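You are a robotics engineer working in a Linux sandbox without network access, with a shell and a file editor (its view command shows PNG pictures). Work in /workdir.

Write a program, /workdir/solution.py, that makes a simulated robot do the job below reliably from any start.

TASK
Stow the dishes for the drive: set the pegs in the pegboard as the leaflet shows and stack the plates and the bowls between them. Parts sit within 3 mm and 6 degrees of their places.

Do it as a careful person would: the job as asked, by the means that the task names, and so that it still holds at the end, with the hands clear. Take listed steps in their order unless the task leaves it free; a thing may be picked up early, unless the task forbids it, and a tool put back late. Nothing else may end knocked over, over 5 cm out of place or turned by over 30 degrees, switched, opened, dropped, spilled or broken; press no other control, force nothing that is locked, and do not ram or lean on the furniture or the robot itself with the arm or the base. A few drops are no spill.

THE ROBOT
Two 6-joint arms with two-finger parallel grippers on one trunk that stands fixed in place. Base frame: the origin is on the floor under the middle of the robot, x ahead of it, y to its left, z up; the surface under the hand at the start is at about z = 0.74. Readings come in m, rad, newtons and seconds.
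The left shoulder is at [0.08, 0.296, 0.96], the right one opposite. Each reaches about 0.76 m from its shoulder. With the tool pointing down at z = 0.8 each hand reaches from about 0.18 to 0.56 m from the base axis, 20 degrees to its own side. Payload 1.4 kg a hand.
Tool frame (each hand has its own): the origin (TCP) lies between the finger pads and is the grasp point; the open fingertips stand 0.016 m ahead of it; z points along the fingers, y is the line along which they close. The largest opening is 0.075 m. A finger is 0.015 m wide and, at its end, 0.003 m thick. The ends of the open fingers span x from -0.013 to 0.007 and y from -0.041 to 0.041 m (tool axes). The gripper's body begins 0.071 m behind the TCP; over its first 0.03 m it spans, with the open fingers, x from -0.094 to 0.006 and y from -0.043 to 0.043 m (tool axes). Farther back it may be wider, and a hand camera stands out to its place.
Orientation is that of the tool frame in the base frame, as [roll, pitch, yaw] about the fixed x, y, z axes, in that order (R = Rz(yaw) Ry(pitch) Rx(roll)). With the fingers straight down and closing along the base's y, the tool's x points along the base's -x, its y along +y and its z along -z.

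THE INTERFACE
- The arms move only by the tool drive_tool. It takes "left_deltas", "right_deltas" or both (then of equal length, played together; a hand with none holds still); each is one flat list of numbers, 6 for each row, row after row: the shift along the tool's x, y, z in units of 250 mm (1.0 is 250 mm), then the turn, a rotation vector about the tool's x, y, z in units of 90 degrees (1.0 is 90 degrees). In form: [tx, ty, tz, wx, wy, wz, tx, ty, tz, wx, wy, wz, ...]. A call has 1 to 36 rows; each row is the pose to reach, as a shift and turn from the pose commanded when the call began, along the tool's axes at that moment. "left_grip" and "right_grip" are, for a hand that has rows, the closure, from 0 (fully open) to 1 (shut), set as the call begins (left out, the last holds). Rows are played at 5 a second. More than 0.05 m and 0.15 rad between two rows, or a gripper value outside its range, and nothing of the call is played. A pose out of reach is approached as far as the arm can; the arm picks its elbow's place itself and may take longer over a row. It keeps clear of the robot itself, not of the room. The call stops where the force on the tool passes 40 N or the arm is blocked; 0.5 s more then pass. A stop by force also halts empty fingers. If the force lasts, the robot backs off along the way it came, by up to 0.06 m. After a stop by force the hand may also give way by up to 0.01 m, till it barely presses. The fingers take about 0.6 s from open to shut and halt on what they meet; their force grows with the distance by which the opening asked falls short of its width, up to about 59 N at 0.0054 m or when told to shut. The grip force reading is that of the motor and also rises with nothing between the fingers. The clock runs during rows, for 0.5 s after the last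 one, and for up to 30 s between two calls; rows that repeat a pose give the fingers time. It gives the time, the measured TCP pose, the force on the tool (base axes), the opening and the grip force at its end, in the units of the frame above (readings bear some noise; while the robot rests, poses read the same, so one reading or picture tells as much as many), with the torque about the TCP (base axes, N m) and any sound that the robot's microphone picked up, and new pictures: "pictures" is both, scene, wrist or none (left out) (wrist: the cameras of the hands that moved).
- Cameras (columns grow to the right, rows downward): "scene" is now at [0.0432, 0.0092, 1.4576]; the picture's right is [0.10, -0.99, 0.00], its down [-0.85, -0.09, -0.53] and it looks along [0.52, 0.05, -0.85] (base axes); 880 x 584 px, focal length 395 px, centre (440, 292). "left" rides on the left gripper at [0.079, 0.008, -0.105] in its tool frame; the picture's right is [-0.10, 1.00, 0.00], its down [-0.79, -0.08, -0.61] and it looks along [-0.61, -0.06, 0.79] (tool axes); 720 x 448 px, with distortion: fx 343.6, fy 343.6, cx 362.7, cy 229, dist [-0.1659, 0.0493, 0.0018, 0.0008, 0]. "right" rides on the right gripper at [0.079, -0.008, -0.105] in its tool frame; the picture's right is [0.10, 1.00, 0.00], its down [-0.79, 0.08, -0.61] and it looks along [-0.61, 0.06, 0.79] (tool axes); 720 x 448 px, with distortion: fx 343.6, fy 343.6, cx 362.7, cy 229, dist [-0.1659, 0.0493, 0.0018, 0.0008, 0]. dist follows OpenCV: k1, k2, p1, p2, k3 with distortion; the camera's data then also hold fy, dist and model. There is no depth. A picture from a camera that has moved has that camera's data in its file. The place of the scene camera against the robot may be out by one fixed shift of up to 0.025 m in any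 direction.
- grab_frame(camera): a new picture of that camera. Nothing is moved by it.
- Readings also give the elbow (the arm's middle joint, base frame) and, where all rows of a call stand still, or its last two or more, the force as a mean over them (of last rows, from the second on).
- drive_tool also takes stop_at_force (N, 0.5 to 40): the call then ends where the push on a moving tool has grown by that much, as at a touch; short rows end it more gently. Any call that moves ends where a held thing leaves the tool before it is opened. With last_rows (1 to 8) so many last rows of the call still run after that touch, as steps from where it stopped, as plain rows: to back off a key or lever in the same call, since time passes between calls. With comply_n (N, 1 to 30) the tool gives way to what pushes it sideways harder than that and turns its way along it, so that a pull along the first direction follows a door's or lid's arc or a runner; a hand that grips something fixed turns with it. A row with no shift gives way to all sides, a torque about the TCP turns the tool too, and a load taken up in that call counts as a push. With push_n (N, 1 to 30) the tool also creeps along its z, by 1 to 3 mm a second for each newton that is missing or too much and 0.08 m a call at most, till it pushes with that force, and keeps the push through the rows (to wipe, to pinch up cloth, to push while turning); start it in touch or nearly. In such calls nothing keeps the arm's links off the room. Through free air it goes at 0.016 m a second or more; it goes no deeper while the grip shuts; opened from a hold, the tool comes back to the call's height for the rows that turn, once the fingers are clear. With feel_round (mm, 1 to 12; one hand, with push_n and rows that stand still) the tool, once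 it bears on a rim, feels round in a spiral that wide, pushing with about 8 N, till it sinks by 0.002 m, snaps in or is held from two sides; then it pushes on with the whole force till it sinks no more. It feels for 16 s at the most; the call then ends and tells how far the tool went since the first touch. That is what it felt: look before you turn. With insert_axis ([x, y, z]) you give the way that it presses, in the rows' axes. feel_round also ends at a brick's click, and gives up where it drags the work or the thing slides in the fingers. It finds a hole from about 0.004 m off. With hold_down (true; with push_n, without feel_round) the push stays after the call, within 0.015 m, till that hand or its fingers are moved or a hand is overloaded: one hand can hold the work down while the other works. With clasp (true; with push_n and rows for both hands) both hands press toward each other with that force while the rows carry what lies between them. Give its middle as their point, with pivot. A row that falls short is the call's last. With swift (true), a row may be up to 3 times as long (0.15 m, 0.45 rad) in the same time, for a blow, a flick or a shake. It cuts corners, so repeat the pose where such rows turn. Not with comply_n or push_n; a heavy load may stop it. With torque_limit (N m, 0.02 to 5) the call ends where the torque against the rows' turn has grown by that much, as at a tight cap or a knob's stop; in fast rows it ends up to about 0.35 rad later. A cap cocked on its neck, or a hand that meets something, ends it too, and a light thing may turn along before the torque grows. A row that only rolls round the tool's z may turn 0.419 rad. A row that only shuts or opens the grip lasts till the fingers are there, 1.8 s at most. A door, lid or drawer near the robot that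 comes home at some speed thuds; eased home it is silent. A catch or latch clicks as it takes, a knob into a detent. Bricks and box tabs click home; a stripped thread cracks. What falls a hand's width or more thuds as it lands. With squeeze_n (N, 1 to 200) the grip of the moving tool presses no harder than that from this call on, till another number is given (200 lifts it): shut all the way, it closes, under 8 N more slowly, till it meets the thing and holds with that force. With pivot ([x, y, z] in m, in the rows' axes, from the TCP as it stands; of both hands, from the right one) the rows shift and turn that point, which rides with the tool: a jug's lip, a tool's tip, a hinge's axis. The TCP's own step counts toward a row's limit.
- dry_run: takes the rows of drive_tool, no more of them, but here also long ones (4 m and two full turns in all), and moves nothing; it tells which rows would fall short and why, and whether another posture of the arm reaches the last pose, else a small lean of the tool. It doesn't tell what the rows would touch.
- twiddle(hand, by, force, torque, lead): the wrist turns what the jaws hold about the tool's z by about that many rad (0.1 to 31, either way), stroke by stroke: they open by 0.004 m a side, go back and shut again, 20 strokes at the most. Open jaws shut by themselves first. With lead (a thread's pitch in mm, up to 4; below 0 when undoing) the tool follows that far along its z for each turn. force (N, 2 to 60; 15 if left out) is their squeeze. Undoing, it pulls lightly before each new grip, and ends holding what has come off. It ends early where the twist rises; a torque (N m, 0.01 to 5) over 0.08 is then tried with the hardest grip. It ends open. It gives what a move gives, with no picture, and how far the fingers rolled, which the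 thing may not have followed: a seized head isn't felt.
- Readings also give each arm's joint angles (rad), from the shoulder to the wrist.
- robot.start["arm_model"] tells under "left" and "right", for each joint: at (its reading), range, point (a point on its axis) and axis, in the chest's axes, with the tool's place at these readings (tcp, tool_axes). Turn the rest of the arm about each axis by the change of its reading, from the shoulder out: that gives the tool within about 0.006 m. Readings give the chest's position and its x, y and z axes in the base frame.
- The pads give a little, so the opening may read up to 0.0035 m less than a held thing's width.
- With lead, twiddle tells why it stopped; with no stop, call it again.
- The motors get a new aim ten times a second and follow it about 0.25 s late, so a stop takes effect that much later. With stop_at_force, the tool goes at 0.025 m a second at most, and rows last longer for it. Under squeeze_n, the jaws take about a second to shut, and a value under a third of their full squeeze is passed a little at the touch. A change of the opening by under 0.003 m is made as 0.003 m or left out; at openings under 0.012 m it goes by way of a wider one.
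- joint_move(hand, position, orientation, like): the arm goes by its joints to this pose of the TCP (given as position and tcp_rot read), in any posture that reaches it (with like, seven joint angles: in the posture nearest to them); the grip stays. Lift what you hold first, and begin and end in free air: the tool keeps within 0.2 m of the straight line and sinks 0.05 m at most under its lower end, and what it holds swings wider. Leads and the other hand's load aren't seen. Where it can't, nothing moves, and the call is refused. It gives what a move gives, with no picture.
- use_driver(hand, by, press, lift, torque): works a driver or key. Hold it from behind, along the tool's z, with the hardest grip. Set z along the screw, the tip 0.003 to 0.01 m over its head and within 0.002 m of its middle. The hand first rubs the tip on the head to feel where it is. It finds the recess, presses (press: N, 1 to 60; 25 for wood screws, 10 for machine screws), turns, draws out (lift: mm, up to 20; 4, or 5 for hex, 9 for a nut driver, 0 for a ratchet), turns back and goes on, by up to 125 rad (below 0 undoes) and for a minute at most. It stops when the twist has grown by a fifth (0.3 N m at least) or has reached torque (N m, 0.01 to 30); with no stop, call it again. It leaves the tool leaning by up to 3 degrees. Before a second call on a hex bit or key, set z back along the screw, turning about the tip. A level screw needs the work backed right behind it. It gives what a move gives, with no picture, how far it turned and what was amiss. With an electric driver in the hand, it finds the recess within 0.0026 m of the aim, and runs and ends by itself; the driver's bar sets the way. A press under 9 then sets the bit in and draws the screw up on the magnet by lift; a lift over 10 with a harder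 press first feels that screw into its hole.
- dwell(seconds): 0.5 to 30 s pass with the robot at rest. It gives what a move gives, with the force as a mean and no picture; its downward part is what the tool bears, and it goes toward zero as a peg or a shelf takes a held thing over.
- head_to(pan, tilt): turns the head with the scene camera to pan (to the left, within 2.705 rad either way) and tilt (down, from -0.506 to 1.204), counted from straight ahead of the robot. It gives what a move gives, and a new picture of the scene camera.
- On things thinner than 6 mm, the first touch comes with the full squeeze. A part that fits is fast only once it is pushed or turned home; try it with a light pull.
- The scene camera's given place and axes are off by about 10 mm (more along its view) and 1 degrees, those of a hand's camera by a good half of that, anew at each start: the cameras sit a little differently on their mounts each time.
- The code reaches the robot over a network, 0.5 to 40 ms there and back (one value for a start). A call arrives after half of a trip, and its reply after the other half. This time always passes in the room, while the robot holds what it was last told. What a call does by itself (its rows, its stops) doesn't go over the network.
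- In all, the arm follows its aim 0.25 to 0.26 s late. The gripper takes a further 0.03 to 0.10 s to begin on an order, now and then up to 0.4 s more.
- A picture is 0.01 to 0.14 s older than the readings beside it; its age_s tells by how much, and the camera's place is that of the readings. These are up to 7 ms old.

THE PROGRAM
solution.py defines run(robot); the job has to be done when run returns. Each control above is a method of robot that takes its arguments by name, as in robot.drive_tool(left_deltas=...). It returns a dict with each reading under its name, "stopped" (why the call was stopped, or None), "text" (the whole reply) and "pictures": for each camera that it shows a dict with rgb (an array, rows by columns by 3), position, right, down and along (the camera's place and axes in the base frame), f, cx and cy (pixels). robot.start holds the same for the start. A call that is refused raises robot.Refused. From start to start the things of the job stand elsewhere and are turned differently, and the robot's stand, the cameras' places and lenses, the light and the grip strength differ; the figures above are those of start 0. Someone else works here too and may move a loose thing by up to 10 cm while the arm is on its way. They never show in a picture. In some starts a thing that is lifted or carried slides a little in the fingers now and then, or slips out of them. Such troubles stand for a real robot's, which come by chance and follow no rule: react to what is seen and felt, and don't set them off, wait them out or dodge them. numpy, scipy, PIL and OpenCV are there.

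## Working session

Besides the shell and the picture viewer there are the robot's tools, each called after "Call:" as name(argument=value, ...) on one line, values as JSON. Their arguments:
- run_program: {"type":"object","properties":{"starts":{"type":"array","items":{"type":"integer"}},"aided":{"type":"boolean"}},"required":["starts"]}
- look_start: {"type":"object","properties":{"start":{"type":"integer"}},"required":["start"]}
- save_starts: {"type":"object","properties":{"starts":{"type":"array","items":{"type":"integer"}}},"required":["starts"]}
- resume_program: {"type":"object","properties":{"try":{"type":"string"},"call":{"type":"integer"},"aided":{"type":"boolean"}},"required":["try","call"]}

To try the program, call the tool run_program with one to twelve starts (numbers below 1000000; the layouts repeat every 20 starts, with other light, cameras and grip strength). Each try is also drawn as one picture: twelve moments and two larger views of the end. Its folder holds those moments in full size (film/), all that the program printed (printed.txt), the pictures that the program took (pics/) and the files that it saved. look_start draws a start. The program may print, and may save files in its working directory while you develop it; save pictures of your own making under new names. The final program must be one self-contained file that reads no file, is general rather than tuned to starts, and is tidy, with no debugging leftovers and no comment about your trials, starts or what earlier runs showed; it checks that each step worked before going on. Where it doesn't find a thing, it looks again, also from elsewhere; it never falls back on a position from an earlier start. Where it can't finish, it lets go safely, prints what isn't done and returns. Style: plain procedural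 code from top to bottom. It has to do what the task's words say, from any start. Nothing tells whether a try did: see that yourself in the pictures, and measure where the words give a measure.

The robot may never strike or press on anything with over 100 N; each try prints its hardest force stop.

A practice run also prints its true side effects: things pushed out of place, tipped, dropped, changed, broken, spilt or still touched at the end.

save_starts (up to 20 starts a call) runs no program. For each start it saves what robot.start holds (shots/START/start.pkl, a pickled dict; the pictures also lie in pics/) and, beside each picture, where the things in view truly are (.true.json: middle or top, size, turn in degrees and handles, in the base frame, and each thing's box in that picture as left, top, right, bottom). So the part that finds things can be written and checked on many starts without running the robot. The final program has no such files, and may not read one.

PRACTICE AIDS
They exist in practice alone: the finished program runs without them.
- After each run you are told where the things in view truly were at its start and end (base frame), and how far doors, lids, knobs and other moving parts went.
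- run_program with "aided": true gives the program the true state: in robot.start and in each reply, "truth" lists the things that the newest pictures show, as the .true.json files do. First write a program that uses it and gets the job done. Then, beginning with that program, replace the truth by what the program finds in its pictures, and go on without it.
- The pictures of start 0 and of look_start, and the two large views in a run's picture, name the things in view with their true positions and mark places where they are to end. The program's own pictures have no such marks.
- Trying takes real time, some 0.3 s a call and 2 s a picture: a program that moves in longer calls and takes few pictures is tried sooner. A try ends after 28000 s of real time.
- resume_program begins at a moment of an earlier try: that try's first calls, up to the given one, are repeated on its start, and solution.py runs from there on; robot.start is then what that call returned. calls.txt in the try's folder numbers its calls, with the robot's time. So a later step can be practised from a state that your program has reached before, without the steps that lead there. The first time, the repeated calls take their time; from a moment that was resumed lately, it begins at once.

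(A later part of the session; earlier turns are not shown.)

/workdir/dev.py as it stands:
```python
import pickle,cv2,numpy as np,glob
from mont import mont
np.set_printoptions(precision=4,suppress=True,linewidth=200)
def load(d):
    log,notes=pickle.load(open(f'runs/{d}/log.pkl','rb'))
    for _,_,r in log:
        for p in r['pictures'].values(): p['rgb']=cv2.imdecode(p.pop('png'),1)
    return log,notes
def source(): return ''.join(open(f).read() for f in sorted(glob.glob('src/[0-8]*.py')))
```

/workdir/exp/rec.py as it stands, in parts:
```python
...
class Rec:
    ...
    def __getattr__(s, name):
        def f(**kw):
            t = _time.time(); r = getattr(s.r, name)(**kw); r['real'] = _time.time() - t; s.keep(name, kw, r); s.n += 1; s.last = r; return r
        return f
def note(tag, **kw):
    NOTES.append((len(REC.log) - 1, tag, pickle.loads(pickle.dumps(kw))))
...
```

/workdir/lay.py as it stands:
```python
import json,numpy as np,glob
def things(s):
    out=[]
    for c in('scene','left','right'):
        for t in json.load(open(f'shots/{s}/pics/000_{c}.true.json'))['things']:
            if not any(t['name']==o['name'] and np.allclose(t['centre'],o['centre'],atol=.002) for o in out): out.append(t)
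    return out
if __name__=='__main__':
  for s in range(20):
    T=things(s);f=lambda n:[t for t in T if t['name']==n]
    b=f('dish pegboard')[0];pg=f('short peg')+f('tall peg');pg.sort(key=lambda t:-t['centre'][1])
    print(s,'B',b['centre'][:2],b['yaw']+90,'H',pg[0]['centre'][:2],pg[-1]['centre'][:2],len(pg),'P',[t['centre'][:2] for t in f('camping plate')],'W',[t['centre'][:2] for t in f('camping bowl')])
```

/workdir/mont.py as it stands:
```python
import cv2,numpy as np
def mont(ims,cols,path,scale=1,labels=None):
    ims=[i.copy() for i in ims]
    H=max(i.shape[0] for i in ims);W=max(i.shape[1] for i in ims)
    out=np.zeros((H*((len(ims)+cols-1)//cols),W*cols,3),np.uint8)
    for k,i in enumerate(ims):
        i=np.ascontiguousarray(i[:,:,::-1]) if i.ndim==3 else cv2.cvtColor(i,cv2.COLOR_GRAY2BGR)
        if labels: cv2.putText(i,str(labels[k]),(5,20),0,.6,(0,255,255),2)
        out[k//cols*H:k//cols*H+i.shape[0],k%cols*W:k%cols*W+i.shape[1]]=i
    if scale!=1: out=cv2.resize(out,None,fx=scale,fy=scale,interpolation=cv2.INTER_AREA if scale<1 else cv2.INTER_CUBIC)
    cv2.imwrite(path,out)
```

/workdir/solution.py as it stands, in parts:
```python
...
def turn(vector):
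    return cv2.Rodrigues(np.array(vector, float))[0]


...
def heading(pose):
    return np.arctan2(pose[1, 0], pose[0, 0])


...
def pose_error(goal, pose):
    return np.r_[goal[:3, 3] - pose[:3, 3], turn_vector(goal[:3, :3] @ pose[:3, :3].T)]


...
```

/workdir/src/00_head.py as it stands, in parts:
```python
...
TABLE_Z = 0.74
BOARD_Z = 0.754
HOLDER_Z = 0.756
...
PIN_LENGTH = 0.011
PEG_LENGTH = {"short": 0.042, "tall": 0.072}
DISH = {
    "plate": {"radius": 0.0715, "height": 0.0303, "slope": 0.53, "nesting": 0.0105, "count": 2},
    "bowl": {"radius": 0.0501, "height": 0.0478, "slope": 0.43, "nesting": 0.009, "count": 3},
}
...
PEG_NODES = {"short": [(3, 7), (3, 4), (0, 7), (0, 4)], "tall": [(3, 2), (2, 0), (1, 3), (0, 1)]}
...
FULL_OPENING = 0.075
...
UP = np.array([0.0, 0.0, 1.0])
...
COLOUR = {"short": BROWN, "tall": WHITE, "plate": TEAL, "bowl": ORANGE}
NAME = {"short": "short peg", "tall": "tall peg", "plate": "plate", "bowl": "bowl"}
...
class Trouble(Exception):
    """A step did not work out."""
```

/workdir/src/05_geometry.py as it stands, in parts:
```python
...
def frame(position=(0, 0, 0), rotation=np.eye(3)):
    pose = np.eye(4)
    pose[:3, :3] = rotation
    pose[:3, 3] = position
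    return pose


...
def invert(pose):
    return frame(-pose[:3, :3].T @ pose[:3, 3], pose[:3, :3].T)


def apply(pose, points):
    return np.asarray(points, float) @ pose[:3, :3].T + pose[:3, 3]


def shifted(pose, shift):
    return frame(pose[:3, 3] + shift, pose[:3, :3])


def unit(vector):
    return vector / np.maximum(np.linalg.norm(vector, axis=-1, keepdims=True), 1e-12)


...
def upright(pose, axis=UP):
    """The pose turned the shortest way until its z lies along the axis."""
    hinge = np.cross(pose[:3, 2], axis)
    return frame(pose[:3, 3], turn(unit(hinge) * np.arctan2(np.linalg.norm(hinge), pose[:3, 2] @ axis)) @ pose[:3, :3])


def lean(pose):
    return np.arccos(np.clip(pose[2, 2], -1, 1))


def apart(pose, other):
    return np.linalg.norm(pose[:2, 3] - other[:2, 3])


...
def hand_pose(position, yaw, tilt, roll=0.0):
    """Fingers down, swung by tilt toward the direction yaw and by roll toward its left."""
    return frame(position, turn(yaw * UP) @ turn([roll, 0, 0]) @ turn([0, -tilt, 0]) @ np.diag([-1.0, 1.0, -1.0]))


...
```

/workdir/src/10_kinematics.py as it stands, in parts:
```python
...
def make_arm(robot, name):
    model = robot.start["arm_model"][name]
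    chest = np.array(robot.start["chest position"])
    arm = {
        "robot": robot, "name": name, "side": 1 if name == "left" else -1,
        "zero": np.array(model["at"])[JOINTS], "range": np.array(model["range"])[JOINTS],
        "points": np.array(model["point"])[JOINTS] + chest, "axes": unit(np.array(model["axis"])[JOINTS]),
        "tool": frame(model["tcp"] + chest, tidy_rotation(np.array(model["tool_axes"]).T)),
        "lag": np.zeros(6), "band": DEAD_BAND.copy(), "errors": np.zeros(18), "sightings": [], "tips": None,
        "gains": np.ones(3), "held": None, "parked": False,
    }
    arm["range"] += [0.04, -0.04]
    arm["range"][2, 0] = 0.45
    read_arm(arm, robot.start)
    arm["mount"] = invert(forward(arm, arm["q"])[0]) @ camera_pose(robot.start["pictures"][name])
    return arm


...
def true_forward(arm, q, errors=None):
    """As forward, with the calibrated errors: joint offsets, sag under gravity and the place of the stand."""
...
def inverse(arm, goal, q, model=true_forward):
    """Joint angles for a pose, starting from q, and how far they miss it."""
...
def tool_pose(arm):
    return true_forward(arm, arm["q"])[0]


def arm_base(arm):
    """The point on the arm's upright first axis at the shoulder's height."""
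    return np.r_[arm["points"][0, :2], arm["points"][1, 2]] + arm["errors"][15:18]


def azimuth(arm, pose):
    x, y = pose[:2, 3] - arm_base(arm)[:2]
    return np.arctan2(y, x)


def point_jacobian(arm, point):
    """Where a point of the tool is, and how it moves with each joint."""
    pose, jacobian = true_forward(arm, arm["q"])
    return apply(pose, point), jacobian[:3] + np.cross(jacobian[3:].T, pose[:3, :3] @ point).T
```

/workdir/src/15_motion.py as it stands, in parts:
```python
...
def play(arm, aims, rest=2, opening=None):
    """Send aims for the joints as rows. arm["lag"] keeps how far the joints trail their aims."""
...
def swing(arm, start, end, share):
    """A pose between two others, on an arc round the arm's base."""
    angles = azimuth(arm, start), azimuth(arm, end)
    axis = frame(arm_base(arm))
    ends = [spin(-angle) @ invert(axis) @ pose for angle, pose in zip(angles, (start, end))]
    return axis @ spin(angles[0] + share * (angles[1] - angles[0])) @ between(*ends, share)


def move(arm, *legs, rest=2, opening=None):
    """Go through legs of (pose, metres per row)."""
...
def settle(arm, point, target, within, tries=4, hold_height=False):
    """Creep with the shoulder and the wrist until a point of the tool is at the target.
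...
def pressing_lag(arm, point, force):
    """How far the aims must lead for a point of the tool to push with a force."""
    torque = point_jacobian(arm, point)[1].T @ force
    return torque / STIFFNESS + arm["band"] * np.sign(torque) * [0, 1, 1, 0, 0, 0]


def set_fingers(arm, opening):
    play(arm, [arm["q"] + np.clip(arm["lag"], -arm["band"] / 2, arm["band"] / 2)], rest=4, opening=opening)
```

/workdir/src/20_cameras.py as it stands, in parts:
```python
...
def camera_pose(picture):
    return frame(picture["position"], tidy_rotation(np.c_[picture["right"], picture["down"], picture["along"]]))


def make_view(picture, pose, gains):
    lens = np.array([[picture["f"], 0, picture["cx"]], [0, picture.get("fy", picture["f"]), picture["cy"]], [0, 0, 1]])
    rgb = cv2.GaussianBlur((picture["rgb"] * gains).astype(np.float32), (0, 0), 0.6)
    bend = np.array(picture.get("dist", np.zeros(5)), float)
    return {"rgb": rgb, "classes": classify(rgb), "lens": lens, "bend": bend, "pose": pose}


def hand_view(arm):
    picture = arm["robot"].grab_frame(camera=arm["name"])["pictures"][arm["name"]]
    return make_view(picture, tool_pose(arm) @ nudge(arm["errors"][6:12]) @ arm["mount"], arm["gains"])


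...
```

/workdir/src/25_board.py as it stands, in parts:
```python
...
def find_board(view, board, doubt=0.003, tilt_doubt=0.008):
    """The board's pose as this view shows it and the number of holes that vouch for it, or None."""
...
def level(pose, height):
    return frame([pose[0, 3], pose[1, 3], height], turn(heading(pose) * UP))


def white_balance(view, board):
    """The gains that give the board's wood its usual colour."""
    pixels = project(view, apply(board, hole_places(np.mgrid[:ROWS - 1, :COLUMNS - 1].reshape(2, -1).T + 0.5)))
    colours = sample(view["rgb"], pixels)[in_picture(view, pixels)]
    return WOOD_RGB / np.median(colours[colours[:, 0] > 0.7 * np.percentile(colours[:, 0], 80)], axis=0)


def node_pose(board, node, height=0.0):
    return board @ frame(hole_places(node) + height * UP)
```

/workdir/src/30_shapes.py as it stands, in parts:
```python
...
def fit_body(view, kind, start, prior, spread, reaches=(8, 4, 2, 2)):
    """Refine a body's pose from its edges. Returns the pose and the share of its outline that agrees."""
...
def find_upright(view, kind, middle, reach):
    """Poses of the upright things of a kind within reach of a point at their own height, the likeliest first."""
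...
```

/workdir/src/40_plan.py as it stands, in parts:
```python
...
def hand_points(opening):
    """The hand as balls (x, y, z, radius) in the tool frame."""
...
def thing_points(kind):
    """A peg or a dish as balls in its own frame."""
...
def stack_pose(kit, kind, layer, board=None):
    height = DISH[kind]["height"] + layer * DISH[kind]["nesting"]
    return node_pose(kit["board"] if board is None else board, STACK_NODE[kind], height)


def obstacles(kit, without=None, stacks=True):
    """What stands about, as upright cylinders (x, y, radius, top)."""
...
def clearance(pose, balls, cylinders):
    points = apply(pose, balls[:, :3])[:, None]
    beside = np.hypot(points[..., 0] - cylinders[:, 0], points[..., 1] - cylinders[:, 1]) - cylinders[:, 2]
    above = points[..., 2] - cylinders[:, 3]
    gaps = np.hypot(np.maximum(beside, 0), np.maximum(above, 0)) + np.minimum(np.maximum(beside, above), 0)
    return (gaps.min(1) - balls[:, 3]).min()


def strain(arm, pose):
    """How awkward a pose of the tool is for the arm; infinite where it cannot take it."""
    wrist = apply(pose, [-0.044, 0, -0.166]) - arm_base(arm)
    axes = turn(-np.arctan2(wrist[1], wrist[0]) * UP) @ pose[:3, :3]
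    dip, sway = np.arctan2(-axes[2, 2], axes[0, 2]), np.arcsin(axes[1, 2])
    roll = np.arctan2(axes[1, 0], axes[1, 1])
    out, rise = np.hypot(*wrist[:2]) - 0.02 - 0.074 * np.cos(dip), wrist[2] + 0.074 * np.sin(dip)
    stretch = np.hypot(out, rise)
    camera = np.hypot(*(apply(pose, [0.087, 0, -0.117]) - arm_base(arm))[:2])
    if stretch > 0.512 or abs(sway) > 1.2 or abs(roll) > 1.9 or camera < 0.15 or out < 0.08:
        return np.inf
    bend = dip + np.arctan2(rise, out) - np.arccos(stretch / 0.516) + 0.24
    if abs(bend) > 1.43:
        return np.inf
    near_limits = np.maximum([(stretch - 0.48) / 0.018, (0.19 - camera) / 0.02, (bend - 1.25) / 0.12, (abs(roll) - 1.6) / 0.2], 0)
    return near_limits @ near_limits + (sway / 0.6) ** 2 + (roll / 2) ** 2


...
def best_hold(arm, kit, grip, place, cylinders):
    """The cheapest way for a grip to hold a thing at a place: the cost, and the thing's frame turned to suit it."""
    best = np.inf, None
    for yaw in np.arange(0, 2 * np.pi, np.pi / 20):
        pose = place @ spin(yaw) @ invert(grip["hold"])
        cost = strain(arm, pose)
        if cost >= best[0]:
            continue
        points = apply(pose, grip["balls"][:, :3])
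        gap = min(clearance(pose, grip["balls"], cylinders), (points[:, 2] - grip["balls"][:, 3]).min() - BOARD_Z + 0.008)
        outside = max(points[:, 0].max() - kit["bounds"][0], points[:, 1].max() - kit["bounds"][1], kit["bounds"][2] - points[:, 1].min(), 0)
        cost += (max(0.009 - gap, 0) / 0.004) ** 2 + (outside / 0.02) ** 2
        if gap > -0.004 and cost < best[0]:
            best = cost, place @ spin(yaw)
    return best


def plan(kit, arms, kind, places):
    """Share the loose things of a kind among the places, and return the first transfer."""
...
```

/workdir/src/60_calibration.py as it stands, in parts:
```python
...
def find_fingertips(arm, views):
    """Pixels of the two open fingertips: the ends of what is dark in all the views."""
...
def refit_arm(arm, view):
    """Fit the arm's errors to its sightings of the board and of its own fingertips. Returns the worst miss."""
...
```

View /workdir/tmp/a.png

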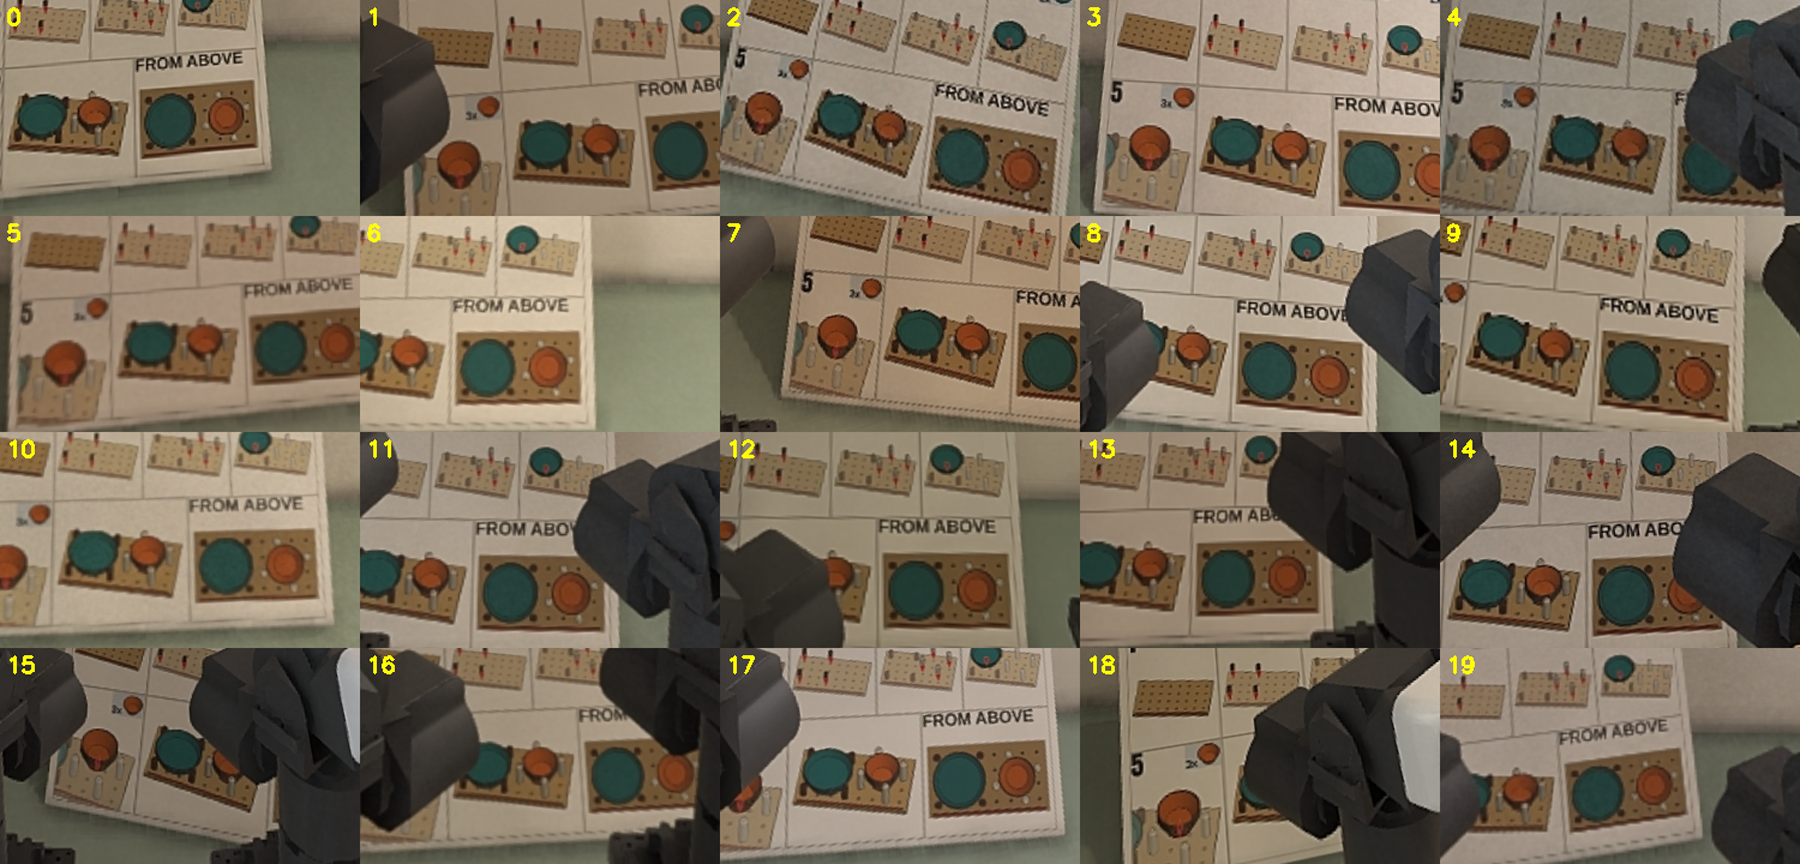

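```bash
cd /workdir; python3 - <<'EOF'
import re
p='src/40_plan.py';s=open(p).read()
s=s.replace("return near_limits @ near_limits + (sway / 0.6) ** 2 + (roll / 2) ** 2","return near_limits @ near_limits + (sway / 0.5) ** 2 + (roll / 1.1) ** 2")
s=s.replace("cost += (max(0.009 - gap, 0) / 0.004) ** 2","cost += (max(0.007 - gap, 0) / 0.004) ** 2")
open(p,'w').write(s)
EOF
cat > src/50_travel.py <<'EOF'
# ---------------------------------------------------------------- travel

def travel(kit, arm, goal, opening=None, rest=4):
    """Rise, cross at the lowest height that clears everything, and come down to the goal."""
    start, balls, cylinders = tool_pose(arm), hand_points(max(arm["opening"], opening or 0)), obstacles(kit)
    height = min(start[2, 3], goal[2, 3] + 0.05)
    if arm["held"]:
        load = thing_points(arm["held"]["kind"])
        balls = np.r_[balls, np.c_[apply(arm["held"]["hold"], load[:, :3]), load[:, 3]]]
    while True:
        ends = [shifted(pose, max(height - pose[2, 3], 0) * UP) for pose in (start, goal)]
        poses = [swing(arm, *ends, share) for share in np.linspace(0, 1, 20)]
        if height > 0.98 or all(clearance(pose, balls, cylinders) > 0.016 for pose in poses):
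            break
        height += 0.008
    move(arm, (ends[0], 0.012), (ends[1], 0.03), (goal, 0.012), rest=rest, opening=opening)


def park(kit, arm):
    """Draw the arm back to its own side, out of the other's way and out of the scene camera's view."""
    if not arm["parked"]:
        pose = tool_pose(arm)
        goal = hand_pose(arm_base(arm) * [1, 1, 0] + [0.12, 0.094 * arm["side"], 1.0], 0.65 * arm["side"], 0)
        move(arm, (shifted(pose, np.clip(0.92 - pose[2, 3], 0, 0.08) * UP), 0.02), (goal, 0.04))
        arm["parked"] = True


EOF
cat >> src/60_calibration.py <<'EOF'
def looking_pose(arm, target, height, yaw, tilt, roll=0.0):
    """A pose within reach from which the hand's camera sees the target above the fingers."""
    for more in np.arange(0, 0.8, 0.05):
        pose = hand_pose([0, 0, height], azimuth(arm, target) + yaw * arm["side"], tilt + more, roll * arm["side"])
        camera = pose @ arm["mount"]
        ray = camera[:3, :3] @ [0, -0.3, 1]
        pose = shifted(pose, target[:3, 3] - camera[:3, 3] - ray * (target[2, 3] - camera[2, 3]) / ray[2])
        if strain(arm, pose) < 3:
            break
    return pose


def calibrate(kit, arm):
    """Look at the board in several postures and fit the arm's errors to what the hand's camera sees."""
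    board, views = kit["board"], []
    arm["sightings"] = []
    for posture in ((0.95, 0, 0.15, 0), (0.91, 0.8, 0.1, -0.2), (0.89, 0.1, 0.5, 0), (0.9, -0.8, 0.1, 0.2), (0.89, -0.2, -0.05, -0.25)):
        move(arm, (looking_pose(arm, board @ frame([0, 0.04 * arm["side"], 0]), *posture), 0.035), rest=6, opening=FULL_OPENING)
        view = hand_view(arm)
        seen, count = find_board(view, board, 0.03, 0.05)
        views.append(view)
        if count >= 10:
            if not arm["sightings"]:
                arm["gains"] = arm["gains"] * white_balance(view, seen)
            arm["sightings"].append((arm["q"], invert(view["pose"]) @ seen, board))
            refit_arm(arm, view)
    arm["tips"] = find_fingertips(arm, views)
    if len(arm["sightings"]) < 3 or refit_arm(arm, view) > 0.008:
        raise Trouble(f"the {arm['name']} arm could not be calibrated")
    arm["calibrated"] = True


EOF
sed -i 's/"held": None, "parked": False,/"held": None, "parked": False, "calibrated": False,/' src/10_kinematics.py
cat > src/55_survey.py <<'EOF'
# ---------------------------------------------------------------- the survey

def scene_view(kit):
    picture = kit["robot"].grab_frame(camera="scene")["pictures"]["scene"]
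    return make_view(picture, camera_pose(picture) @ kit["scene_fix"], kit["gains"])


def first_look(kit):
    """Find the board, and correct the scene camera's colours and its pose so that the board lies level on the table."""
    pan, tilt = kit["robot"].start["head pan, tilt"]
    for aside, down in ((0, 0), (0.3, -0.1), (-0.3, -0.1), (0, -0.3)):
        if aside or down:
            kit["robot"].head_to(pan=pan + aside, tilt=tilt + down)
        view = scene_view(kit)
        seen, count = find_board(view, frame([0.55, 0.05, BOARD_Z]), 0.05, 0.02)
        if count >= 20:
            kit["board"] = level(seen, BOARD_Z)
            kit["scene_fix"] = invert(view["pose"]) @ kit["board"] @ invert(seen) @ view["pose"]
            kit["gains"] = white_balance(view, seen)
            return
    raise Trouble("the pegboard was not found")


def missing(kit, kind):
    if kind in PEG_LENGTH:
        return sum(node not in kit["pegs"] for node in PEG_NODES[kind])
    return DISH[kind]["count"] - kit["stacked"][kind]


def survey(kit):
    """Find the things that are not yet in their places."""
    view = scene_view(kit)
    seen, count = find_board(view, kit["board"], 0.01, 0.003)
    if count >= 8 and apart(seen, kit["board"]) > 0.006:
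        kit["board"] = level(seen, BOARD_Z)
    kit["loose"] = []
    for kind in COLOUR:
        if kind in PEG_LENGTH:
            height, placed = HOLDER_Z, [node_pose(kit["board"], node) for node in kit["pegs"]]
        else:
            height, placed = TABLE_Z + DISH[kind]["height"], [stack_pose(kit, kind, 0)] * kit["stacked"][kind]
        found = find_upright(view, kind, np.r_[kit["board"][:2, 3] - [0.08, 0], height], (0.28, 0.52))
        found = [pose for pose in found if all(apart(pose, other) > 0.025 for other in placed)]
        kit["loose"] += [{"kind": kind, "pose": pose} for pose in found[:missing(kit, kind)]]
    sides = [kit["board"][1, 3] + way for way in (0.25, -0.25)] + [thing["pose"][1, 3] for thing in kit["loose"]]
    kit["bounds"] = kit["board"][0, 3] + 0.18, max(sides) + 0.1, min(sides) - 0.06


EOF
cat > src/70_steps.py <<'EOF'
# ---------------------------------------------------------------- taking and placing

def held_pose(arm, view):
    """Measure anew how the held thing sits in the hand, and return its pose."""
    kind, tool = arm["held"]["kind"], tool_pose(arm)
    guess = tool @ arm["held"]["hold"]
    pose, agreement = fit_body(view, kind, guess, guess, np.array([0.005, 0.005, 0.005, 0.1, 0.1, 1e-4]), (14, 7, 4, 2, 2))
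    if agreement < 0.25:
        raise Trouble(f"the {NAME[kind]} is not seen in the hand")
    arm["held"]["hold"] = invert(tool) @ pose
    return pose


def board_from(kit, arm, view):
    """The board's pose as this arm reckons places in its present posture."""
    seen, count = find_board(view, kit["board"])
    if count < 5 or apart(seen, kit["board"]) > 0.015:
        raise Trouble("the board is not seen where it was")
    return seen


def take(kit, arm, way):
    """Find the thing with the hand's camera, grip it and lift it a little."""
    grip, kind, place = way["grip"], way["grip"]["kind"], way["take"]
    reach, rise = (0.016, 0.045) if kind in PEG_LENGTH else (0.04, 0.035)
    for _ in range(3):
        travel(kit, arm, shifted(place @ invert(grip["hold"]), rise * UP), grip["opening"])
        found = find_upright(hand_view(arm), kind, place[:3, 3], (reach, reach))
        if not found:
            raise Trouble(f"the {NAME[kind]} is not where it was")
        shift = found[0][:3, 3] - place[:3, 3]
        place = shifted(place, shift)
        if np.linalg.norm(shift) < 0.012:
            break
    goal = place @ invert(grip["hold"])
    move(arm, (shifted(goal, (rise - 0.01) * UP), 0.006), (goal, 0.007))
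    settle(arm, np.zeros(3), goal[:3, 3], 0.0012)
    set_fingers(arm, 0.0)
    if kind in PEG_LENGTH and abs(arm["opening"] - 0.0185) > 0.003:
        raise Trouble(f"the {NAME[kind]} was missed")
    arm["held"] = {"kind": kind, "hold": invert(tool_pose(arm)) @ place}
    kit["loose"] = [thing for thing in kit["loose"] if thing is not way["thing"]]
    move(arm, (shifted(tool_pose(arm), 0.02 * UP), 0.005), rest=0)


def over(arm, place, height):
    """The tool's pose from which a turn of the shoulder alone brings the held thing down to its place."""
    q = inverse(arm, place @ invert(arm["held"]["hold"]), arm["q"])[0]
    q[1] += height / true_forward(arm, q)[1][2, 1]
    return true_forward(arm, q)[0]


def lower(arm, point, height):
    """Bring a point of the tool to a height with the shoulder alone, which keeps it on a known arc."""
    place, jacobian = point_jacobian(arm, point)
    step = (height - place[2]) / jacobian[2, 1]
    lag = np.clip(arm["lag"], -arm["band"] / 2, arm["band"] / 2)
    lag[1] = np.sign(step) * arm["band"][1]
    count = int(abs(height - place[2]) / 0.004) + 1
    play(arm, [arm["q"] + lag + np.eye(6)[1] * step * (k + 1) / count for k in range(count)])
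    return point_jacobian(arm, point)[0][2]


def let_go(kit, arm, opening, way_out):
    set_fingers(arm, opening)
    arm["held"] = None
    pose = shifted(tool_pose(arm), 0.02 * way_out)
    move(arm, (pose, 0.005), (shifted(pose, 0.025 * UP), 0.01), rest=3)


def set_peg(kit, arm, place, node):
    """Aim the pin at its hole by sight, peck until it goes in, and push the peg home."""
    kind = arm["held"]["kind"]
    travel(kit, arm, over(arm, shifted(place, PIN_LENGTH * UP), 0.012))
    for _ in range(12):
        view = hand_view(arm)
        peg, mouth = held_pose(arm, view), node_pose(board_from(kit, arm, view), node)
        pin = apply(arm["held"]["hold"], -PIN_LENGTH * UP)
        place = frame(mouth[:3, 3], upright(peg, mouth[:3, 2])[:3, :3])
        if lean(invert(mouth) @ peg) > 0.045:
            move(arm, (over(arm, shifted(place, PIN_LENGTH * UP), 0.012), 0.004), rest=3)
            continue
        if point_jacobian(arm, pin)[0][2] < mouth[2, 3] + 0.004:
            lower(arm, pin, mouth[2, 3] + 0.008)
        settle(arm, pin, mouth[:3, 3], 0.0004, hold_height=True)
        if any(lower(arm, pin, mouth[2, 3] - depth) < mouth[2, 3] - 0.004 for depth in (0.006, 0.009)):
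            break
    else:
        raise Trouble(f"the {NAME[kind]} did not go into its hole")
    move(arm, (shifted(place @ invert(arm["held"]["hold"]), -0.002 * UP), 0.003))
    play(arm, [arm["q"] + pressing_lag(arm, pin, -6 * UP)])
    let_go(kit, arm, 0.032, UP)
    view = hand_view(arm)
    mouth = node_pose(board_from(kit, arm, view), node)
    peg, agreement = fit_body(view, kind, mouth, mouth, np.array([0.003, 0.003, 0.003, 0.05, 0.05, 1e-4]))
    if agreement < 0.3 or apart(peg, mouth) > 0.003 or lean(invert(mouth) @ peg) > 0.1:
        raise Trouble(f"the {NAME[kind]} does not stand in its hole")
    kit["pegs"][node] = kind


def stack_dish(kit, arm, place):
    """Centre the dish between its pegs by sight, lower it and let it go."""
    kind = arm["held"]["kind"]
    layer = kit["stacked"][kind]
    travel(kit, arm, shifted(place @ invert(arm["held"]["hold"]), 0.035 * UP))
    for _ in range(4):
        view = hand_view(arm)
        dish, target = held_pose(arm, view), stack_pose(kit, kind, layer, board_from(kit, arm, view))
        place = frame(target[:3, 3], upright(dish, target[:3, 2])[:3, :3])
        if dish[2, 3] < target[2, 3] + 0.016 and lean(invert(target) @ dish) < 0.04:
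            break
        move(arm, (shifted(place @ invert(arm["held"]["hold"]), (dish[2, 3] - target[2, 3]) * UP), 0.004), (over(arm, place, 0.009), 0.004), rest=3)
    centre = arm["held"]["hold"][:3, 3]
    end = target[:3, 3] + (0.005 if layer else 0.0) * UP
    settle(arm, centre, end, 0.0005, hold_height=True)
    lower(arm, centre, end[2] - (0.0 if layer else 0.002))
    let_go(kit, arm, 0.016, unit(UP - tool_pose(arm)[:3, 2]))
    view = hand_view(arm)
    target = stack_pose(kit, kind, layer, board_from(kit, arm, view))
    dish, agreement = fit_body(view, kind, target, target, np.array([0.005, 0.005, 0.005, 0.1, 0.1, 1e-4]), (14, 7, 4, 2, 2))
    if agreement < 0.3 or apart(dish, target) > 0.003 or lean(invert(target) @ dish) > 0.1:
        raise Trouble(f"the {NAME[kind]} does not sit in its place")
    kit["stacked"][kind] += 1


def transfer(kit, arms, kind):
    """Bring one thing of a kind to its place."""
    nodes = [node for node in PEG_NODES.get(kind, []) if node not in kit["pegs"]]
    places = [node_pose(kit["board"], node) for node in nodes] or [stack_pose(kit, kind, kit["stacked"][kind])]
    way = plan(kit, arms, kind, places)
    arm = way["arm"]
    park(kit, arms[arm is arms[0]])
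    take(kit, arm, way)
    if nodes:
        set_peg(kit, arm, way["put"], nodes[way["index"]])
    else:
        stack_dish(kit, arm, way["put"])


EOF
cat > src/80_run.py <<'EOF'
# ---------------------------------------------------------------- the job

def run(robot):
    arms = [make_arm(robot, "left"), make_arm(robot, "right")]
    kit = {"robot": robot, "scene_fix": np.eye(4), "gains": np.ones(3), "loose": [], "pegs": {}, "stacked": dict.fromkeys(DISH, 0)}
    for arm in arms:
        park(kit, arm)
    first_look(kit)
    survey(kit)
    for arm in arms[::-1]:
        park(kit, arms[arm is arms[0]])
        calibrate(kit, arm)
    for kind in COLOUR:
        while missing(kit, kind):
            transfer(kit, arms, kind)
    for arm in arms:
        park(kit, arm)
EOF
python3 a10.py 0 5 10 12 18 19
```

```text
start 0
   l t20 1 y-81 c6 e1.7 y0 c40 e1.1 | l t29 1 y-54 c6 e2.3 y-17 c61 e1.3 | l t14 0 y-54 c6 e2.1 y-8 c50 e1.8 | l t25 1 y0 c3 e2.4 y-17 c11 e1.9
   l t29 0 y-45 c32 e1.8 y-26 c49 e1.0 | r t29 0 y53 c61 e1.0 y27 c54 e1.1 | l t20 0 y-45 c7 e1.9 y-26 c38 e1.4 | l t20 0 y-36 c97 e2.0 y-35 c47 e1.4
   l t8 2 y-41 c17 e1.7 y-76 c8 e2.1 | l t8 2 y-50 c76 e2.6 y-76 c11 e2.1
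   r t9 1 y58 c16 e1.2 y86 c8 e1.1 | r t9 1 y49 c40 e1.7 y86 c10 e1.0 | r t9 1 y67 c139 e2.3 y86 c10 e1.0
3.3982179164886475
start 5
   l t45 3 y0 c5 e2.4 y1 c45 e1.0 | l t39 2 y-27 c5 e2.3 y-6 c58 e0.9 | l t25 1 y-9 c3 e1.8 y1 c33 e1.3 | l t14 1 y45 c7 e1.7 y-16 c35 e1.0
   l t45 2 y-36 c29 e2.1 y-16 c42 e1.0 | l t39 1 y-9 c83 e2.3 y-25 c23 e0.9 | l t25 0 y-18 c8 e1.9 y-16 c33 e1.0 | l t25 0 y-27 c104 e1.9 y-25 c39 e1.2
   l t8 2 y86 c186 e2.2 y70 c8 e1.7 | l t8 2 y86 c72 e1.2 y70 c11 e1.7
   l t18 2 y-89 c138 e1.6 y-51 c9 e0.9 | l t18 2 y-107 c18 e0.9 y-60 c4 e1.1 | r t35 4 y55 c163 e2.0 y84 c6 e1.0
3.09859561920166
start 10
   l t50 3 y-27 c6 e2.3 y-12 c41 e0.9 | l t55 7 y-18 c6 e2.4 y-21 c53 e0.6 | l t25 2 y-90 c5 e1.2 y-12 c19 e1.1 | l t35 2 y-9 c3 e2.0 y-21 c17 e1.1
   r t55 4 y45 c29 e1.3 y14 c39 e0.9 | l t45 2 y-27 c9 e2.1 y-21 c16 e0.9 | r t39 1 y36 c24 e1.7 y23 c38 e1.0 | no tall peg was found within reach
   l t8 2 y-50 c113 e2.1 y-71 c8 e1.1 | l t8 2 y-59 c41 e0.9 y-71 c11 e1.1
   r t27 4 y40 c38 e1.4 y82 c9 e0.8 | r t27 3 y-31 c149 e2.3 y-43 c7 e0.8 | r t27 3 y-31 c134 e1.0 y-43 c11 e0.8
3.0147063732147217
start 12
   l t35 1 y-63 c8 e2.1 y-22 c64 e1.0 | r t45 2 y44 c6 e2.4 y23 c88 e1.0 | l t20 0 y-81 c4 e1.0 y-22 c74 e1.3 | r t20 0 y72 c5 e1.5 y31 c57 e1.0
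   r t39 1 y36 c8 e2.6 y23 c50 e1.0 | r t29 0 y36 c62 e2.3 y14 c52 e1.1 | r t25 0 y54 c130 e1.8 y23 c28 e1.0 | r t20 0 y0 c42 e2.3 y14 c47 e1.3
   l t8 2 y-59 c31 e1.5 y-81 c19 e1.4 | l t8 2 y-68 c157 e2.6 y-81 c24 e1.4
   r t9 1 y-40 c69 e1.3 y-26 c9 e1.2 | r t9 1 y49 c113 e2.4 y63 c8 e1.2 | r t9 1 y22 c167 e2.3 y63 c10 e1.2
3.319295644760132
start 18
   l t20 2 y-90 c7 e2.6 y0 c81 e1.8 | l t20 0 y-81 c6 e2.4 y-8 c78 e1.6 | l t10 2 y81 c16 e2.7 y0 c43 e2.1 | r t29 0 y72 c8 e1.1 y54 c26 e1.0
   l t20 0 y-54 c43 e2.2 y-17 c50 e1.3 | r t25 0 y63 c9 e1.7 y36 c51 e1.0 | r t35 1 y72 c34 e0.9 y46 c27 e1.1 | r t20 0 y63 c105 e1.3 y46 c49 e1.2
   l t8 2 y-32 c22 e2.0 y-67 c8 e2.5 | l t8 2 y-41 c73 e2.9 y-67 c11 e2.4
   r t9 1 y67 c26 e1.7 y86 c15 e1.1 | l t9 1 y-13 c34 e1.9 y5 c10 e1.6 | l t9 1 y-13 c158 e1.0 y5 c10 e1.6
3.283219814300537
start 19
   l t39 2 y-9 c5 e2.3 y-4 c53 e0.9 | l t45 2 y-18 c6 e2.6 y-14 c78 e0.9 | l t20 1 y-63 c6 e1.9 y-5 c43 e1.2 | l t20 1 y-72 c5 e1.4 y-23 c36 e1.0
   l t50 4 y-27 c10 e2.4 y-23 c17 e0.8 | r t39 1 y54 c81 e1.2 y21 c39 e1.0 | l t29 0 y-36 c44 e1.8 y-23 c34 e0.9 | r t29 0 y36 c83 e1.8 y31 c32 e1.1
   l t8 2 y-50 c122 e2.4 y-82 c8 e1.6 | l t8 2 y-50 c12 e1.4 y-82 c11 e1.6
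   r t18 2 y-35 c36 e1.0 y-31 c8 e1.1 | r t18 2 y62 c112 e2.1 y84 c5 e1.0 | r t18 1 y44 c166 e1.9 y84 c6 e1.0
3.0964157581329346
```

```bash
cd /workdir; ls runs/009_start0 runs/009_start0/pics | head -40; head -n 12 runs/009_start0/calls.txt | cut -c1-200; du -sh runs; df -h . | tail -n 1; python3 - <<'EOF'
from dev import *
log,notes=load('008_start0')
for i,(n,kw,r) in enumerate(log):
    if n=='grab_frame':
        im=cv2.imread(f'runs/008_start0/pics/{i:03d}_left.png')
        print(i,list(r.keys()),None if im is None else np.abs(im[...,::-1].astype(int)-r['pictures']['left']['rgb']).max(), r.get('real'));break
print(log[3][2]['text'][:900])
EOF
```

```text
runs/009_start0:
calls.txt
film
film.png
log.pkl
pics
printed.txt
solution.py

runs/009_start0/pics:
050_left.json
050_left.png
060_left.json
060_left.png
069_left.json
069_left.png
082_left.json
082_left.png
088_left.json
088_left.png
100_left.json
100_left.png
106_left.json
106_left.png
118_left.json
118_left.png
124_left.json
124_left.png
135_left.json
135_left.png
145_left.json
145_left.png
146_left.json
146_left.png
1 3.9 s drive_tool
2 7.2 s drive_tool
3 7.2 s grab_frame
4 11.0 s drive_tool
5 11.0 s grab_frame
6 14.5 s drive_tool
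7 14.5 s grab_frame
8 18.5 s drive_tool
9 18.5 s grab_frame
10 22.0 s drive_tool
11 22.1 s grab_frame
12 25.5 s drive_tool
374M	runs
/dev/vda        252G  2.1G   80G   3% /
3 ['stopped', 'text', 'taken', 'truth', 'pictures'] None None
taken[ WARN:0@0.152] global loadsave.cpp:275 findDecoder imread_('runs/008_start0/pics/003_left.png'): can't open/read file: check file path/integrity
```

```bash
cd /workdir; ls runs/008_start0/pics | head -20; wc -l runs/008_start0/calls.txt runs/009_start0/calls.txt;  python3 - <<'EOF'
from dev import *
log,notes=load('008_start0')
print([i for i,l in enumerate(log) if l[2]['pictures']])
print(log[3][2]['taken'], log[3][2]['pictures']['left'].keys())
print(log[4][2]['text'][:1500]); print(log[4][2].keys())
EOF
```

```text
000_left.json
000_left.png
000_right.json
000_right.png
000_scene.json
000_scene.png
004_left.json
004_left.png
006_left.json
006_left.png
009_left.json
009_left.png
011_left.json
011_left.png
014_left.json
014_left.png
024_left.json
024_left.png
032_left.json
032_left.png
  40 runs/008_start0/calls.txt
 119 runs/009_start0/calls.txt
 159 total
[0, 3, 5, 7, 9, 11, 19, 26, 28, 32, 39, 40]
 dict_keys(['position', 'right', 'down', 'along', 'f', 'cx', 'cy', 'fy', 'dist', 'model', 'age_s', 'rgb'])
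time_s: 11.0
left_position: [0.481, 0.1422, 0.9059]
left_tcp_rot: [-2.897, 0.114, -2.668]
left_force: [10.5, -2.3, 0.9]
left_mean force: [9.7, -2.94, 0.85]
left_ft_torque: [0.1, 0.05, -0.06]
left_gripper_width: 0.075
left_gripper_force: 0.1
left_joint angles: [0.255, 0.611, 0.0, 1.333, 0.951, 1.463, 0.726]
left_elbow: [0.2261, 0.2569, 1.1761]
right_position: [0.1813, -0.3916, 0.9989]
right_tcp_rot: [-3.138, -0.01, 2.487]
right_force: [-1.6, 3.6, -3.6]
right_mean force: [-1.94, 3.25, -3.27]
right_ft_torque: [-0.03, -0.06, -0.14]
right_gripper_width: 0.075
right_gripper_force: 0.0
right_joint angles: [-0.646, -0.279, 0.0, 1.991, 1.44, 1.574, 0.009]
right_elbow: [0.0179, -0.268, 1.2139]
left joints allow a turn about the tool's z of: [2.967, -1.222]
chest position: [-0.0001, -0.0, 0.96]
chest axes: [[1.0, 0.0, 0.0], [0.0, 1.0, 0.0], [0.0, 0.0, 1.0]]
head pan, tilt: [0.103, 1.016]
dict_keys(['stopped', 'text', 'time_s', 'left_position', 'left_tcp_rot', 'left_force', 'left_mean force', 'left_ft_torque', 'left_gripper_width', 'left_gripper_force', 'left_joint angles', 'left_elbow', 'right_position', 'right_tcp_rot', 'right_force', 'right_mean force', 'right_ft_torque', 'right_gripper_width', 'right_gripper_force', 'right_joint angles', 'right_elbow', "left joints allow a turn about the tool's z of", 'chest position', 'chest axes', 'head pan, tilt', 'truth', 'pictures'])
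```

```bash
cd /workdir; cat > exp/trace.py <<'EOF'


# ---- tracing
def mm(x): return np.round(1000 * np.asarray(x, float), 1).tolist()
def dg(x): return np.round(np.degrees(np.asarray(x, float)), 1).tolist()
def snap(x):
    if isinstance(x, dict): return {k: snap(v) for k, v in x.items() if k not in ('robot', 'rgb', 'classes', 'balls')}
    if isinstance(x, (list, tuple)): return [snap(v) for v in x]
    return x
def wrap(name, say=None, before=None, keep=False):
    f = globals()[name]
    def g(*a, **k):
        if before: print(REC.n, name, before(*a, **k))
        if keep: note(name, args=snap(a), kit=snap(KIT.get('kit')), arms=snap(KIT.get('arms')))
        r = f(*a, **k)
        if say: print(REC.n, '  ', name, say(r, *a, **k))
        return r
    globals()[name] = g
KIT = {'arms': []}
wrap('make_arm', say=lambda r, *a: KIT['arms'].append(r))
wrap('first_look', before=lambda kit: KIT.update(kit=kit), say=lambda r, kit: (mm(kit['board'][:3, 3]), dg(heading(kit['board'])), kit['gains']))
wrap('survey', say=lambda r, kit: [(t['kind'][0], mm(t['pose'][:2, 3])) for t in kit['loose']], keep=True)
wrap('refit_arm', say=lambda r, arm, v: (len(arm['sightings']), mm(r)))
wrap('calibrate', say=lambda r, kit, arm: (arm['name'], mm(arm['errors']), arm['gains']))
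wrap('transfer', before=lambda kit, arms, kind: '======== %s t=%.0f real=%.0f' % (kind, REC.clock, _time.time() - REC.t0), keep=True)
wrap('plan', say=lambda w, *a: (w['arm']['name'], round(w['cost'], 1), mm(w['take'][:3, 3]), mm(w['put'][:3, 3]), dg(np.arcsin((w['put'] @ invert(w['grip']['hold']))[2, 0]))))
wrap('hand_view', say=None, keep=True)
wrap('find_board', say=lambda r, v, b, *a: (r[1], None if r[0] is None else (mm(pose_error(r[0], b)[:3]), dg(pose_error(r[0], b)[3:]))))
wrap('find_upright', say=lambda r, v, kind, m, reach: [mm(p[:3, 3] - m) for p in r[:2]] if reach[0] < .2 else len(r))
wrap('held_pose', say=lambda r, arm, v: (mm(arm['held']['hold'][:3, 3]), 'axis', dg(r[:2, 2]), 'at', mm(r[:3, 3]), AG[0]))
AG = [0]
_fb = fit_body
def fit_body(v, kind, start, prior, *a):
    r = _fb(v, kind, start, prior, *a); AG[0] = round(float(r[1]), 2)
    if sys._getframe(1).f_code.co_name not in ('find_upright', 'held_pose'): print(REC.n, '   CHECK', mm((invert(prior) @ r[0])[:3, 3]), dg((invert(prior) @ r[0])[:2, 2]), AG[0])
    return r
import sys
def resid(arm, point, target):
    p, J = point_jacobian(arm, point); d = target - p
    return mm((d - J[:, 1] * d[2] / J[2, 1])[:2]), mm(d[2])
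wrap('settle', before=lambda arm, point, target, *a, **k: resid(arm, point, target), say=lambda r, arm, point, target, *a, **k: resid(arm, point, target))
wrap('lower', say=lambda r, arm, point, h: (mm(h), 'off', mm(r - h), mm(point_jacobian(arm, point)[0])))
wrap('set_fingers', say=lambda r, arm, o: (mm(arm['opening']), mm(arm['band'])))
wrap('let_go', before=lambda kit, arm, *a: mm((tool_pose(arm) @ arm['held']['hold'])[:3, 3]), keep=True)
for _n in ('take', 'set_peg', 'stack_dish'): wrap(_n, keep=True)
main = run
EOF
python3 - <<'EOF'
s=open('/workdir/exp/rec.py').read()
s=s.replace("s.n = 0\n","s.n = 0; s.clock = 0; s.t0 = _time.time()\n",1).replace("s.n += 1; s.last = r; return r","s.n += 1; s.last = r; s.clock = r.get('time_s', s.clock)\n            if r.get('stopped') or 'sound' in r.get('text', '') or 'heard' in r.get('text', ''): print(s.n, '!!', r.get('stopped'), [l for l in r['text'].split(chr(10)) if 'sound' in l or 'heard' in l])\n            return r")
open('/workdir/exp/rec.py','w').write(s)
EOF
cat > mk.sh <<'EOF'
#!/bin/bash
cd /workdir; cat src/[0-8]*.py exp/trace.py "$@" exp/rec.py > solution.py; python3 -c "import ast;ast.parse(open('solution.py').read())"; python3 -m pyflakes solution.py 2>/dev/null | head
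EOF
chmod +x mk.sh; ./mk.sh
cat > b2.py <<'EOF'
from dev import *
exec(source())
import lay
class R:
    def grab_frame(s,camera): return s.start
    def head_to(s,**k): print('head')
for s in range(20):
    rb=R();rb.start=pickle.load(open(f'shots/{s}/start.pkl','rb'));T=lay.things(s);b=[t for t in T if t['name']=='dish pegboard'][0]
    kit = {"robot": rb, "scene_fix": np.eye(4), "gains": np.ones(3), "loose": [], "pegs": {}, "stacked": dict.fromkeys(DISH, 0)}
    try: first_look(kit)
    except Trouble as e: print(s,e);continue
    survey(kit);B=frame([*b['centre'][:2],.754],turn(np.radians(b['yaw']+90)*UP));X=B@invert(kit['board'])
    print(s,np.round(1000*(kit['board']-B)[:2,3]),np.round(np.degrees(heading(kit['board'])-heading(B)),1),np.round(kit['gains'],2),[t['kind'][0]+str(int(1000*min(np.linalg.norm((X@t['pose'])[:2,3]-u['centre'][:2]) for u in T if t['kind'] in u['name']))) for t in kit['loose']])
EOF
python3 b2.py
```

```text
0 [18. 13.] 0.5 [1.02 1.04 1.08] ['s2', 's1', 's1', 's0', 't2', 't1', 't1', 't2', 'p1', 'b2', 'b3', 'b2']
1 [-12. -19.] 0.6 [1.13 1.2  1.3 ] ['s1', 's1', 's0', 's1', 't1', 't1', 't1', 't2', 'p2', 'b2', 'b2']
2 [19. 13.] -0.6 [1.06 1.05 1.04] ['s1', 's2', 's2', 's2', 't1', 't2', 't1', 't1', 'p3', 'b2', 'b2', 'b1']
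3 [-16.  -4.] -0.5 [0.99 1.   1.02] ['s0', 's0', 's0', 's1', 't0', 't0', 't0', 't0', 'p1', 'b0']
4 [-1. -3.] 0.5 [1.17 1.18 1.17] ['s1', 's1', 's1', 's0', 't0', 't1', 't1', 't1', 'p2', 'b2', 'b3']
head
head
head
5 the pegboard was not found
6 [ 9. 13.] 0.5 [0.84 0.84 0.88] ['s1', 's0', 's1', 's0', 't1', 't0', 't0', 't1', 'p1', 'p0', 'b0', 'b1', 'b2']
7 [ 5. -3.] -0.3 [1.02 1.1  1.21] ['s1', 's0', 's0', 's0', 't1', 't0', 't1', 't1', 'p1', 'b2', 'b2', 'b2']
8 [22. 24.] -0.2 [0.92 0.92 0.94] ['s39', 's38', 's2', 's39', 't39', 't3', 't39', 't40', 'p40', 'p39', 'b39', 'b40']
9 [-14.   9.] -0.8 [1.   1.03 1.15] ['s1', 's1', 's1', 's1', 't0', 't0', 't1', 't0', 'p2', 'b0', 'b1']
10 [1. 7.] 0.5 [0.94 0.94 0.99] ['s1', 's1', 's1', 's1', 't1', 't1', 't1', 't1', 'p2', 'p1', 'b2', 'b3', 'b1']
11 [-7.  6.] 0.4 [1.   1.01 1.04] ['s0', 's0', 's1', 's1', 't0', 't0', 't0', 't0', 'p1', 'b1', 'b1']
12 [ 9. 15.] 0.5 [1.2  1.23 1.32] ['s0', 's0', 's0', 's0', 't0', 't0', 't0', 't0', 'p0', 'b0', 'b0', 'b1']
13 [-5.  4.] -0.3 [1.16 1.24 1.33] ['s1', 's0', 's0', 's0', 't0', 't0', 't0', 't0', 'p0', 'b1', 'b1']
head
head
head
14 the pegboard was not found
15 [ 2. -5.] -0.0 [1.21 1.26 1.27] ['s1', 's1', 's1', 's1', 't1', 't1', 't1', 't1', 'p2', 'b2', 'b1']
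head
head
head
16 the pegboard was not found
17 [-15.  10.] 1.1 [0.96 0.94 0.91] ['s1', 's1', 's1', 's1', 't1', 't1', 't1', 't1', 'p2', 'p1', 'b1', 'b1', 'b3']
18 [6. 2.] 1.4 [1.17 1.19 1.32] ['s2', 's1', 's1', 's2', 't2', 't1', 't1', 't1', 'p2', 'p1', 'b1', 'b1']
19 [  1. -13.] -1.2 [1.14 1.16 1.18] ['s0', 's1', 's0', 's1', 't0', 't0', 't0', 't1', 'p1', 'b0']
```

```bash
cd /workdir; sed -i 's/if count >= 20:/if count >= 29:/' src/55_survey.py; ./mk.sh
```

```text
(no output)
```

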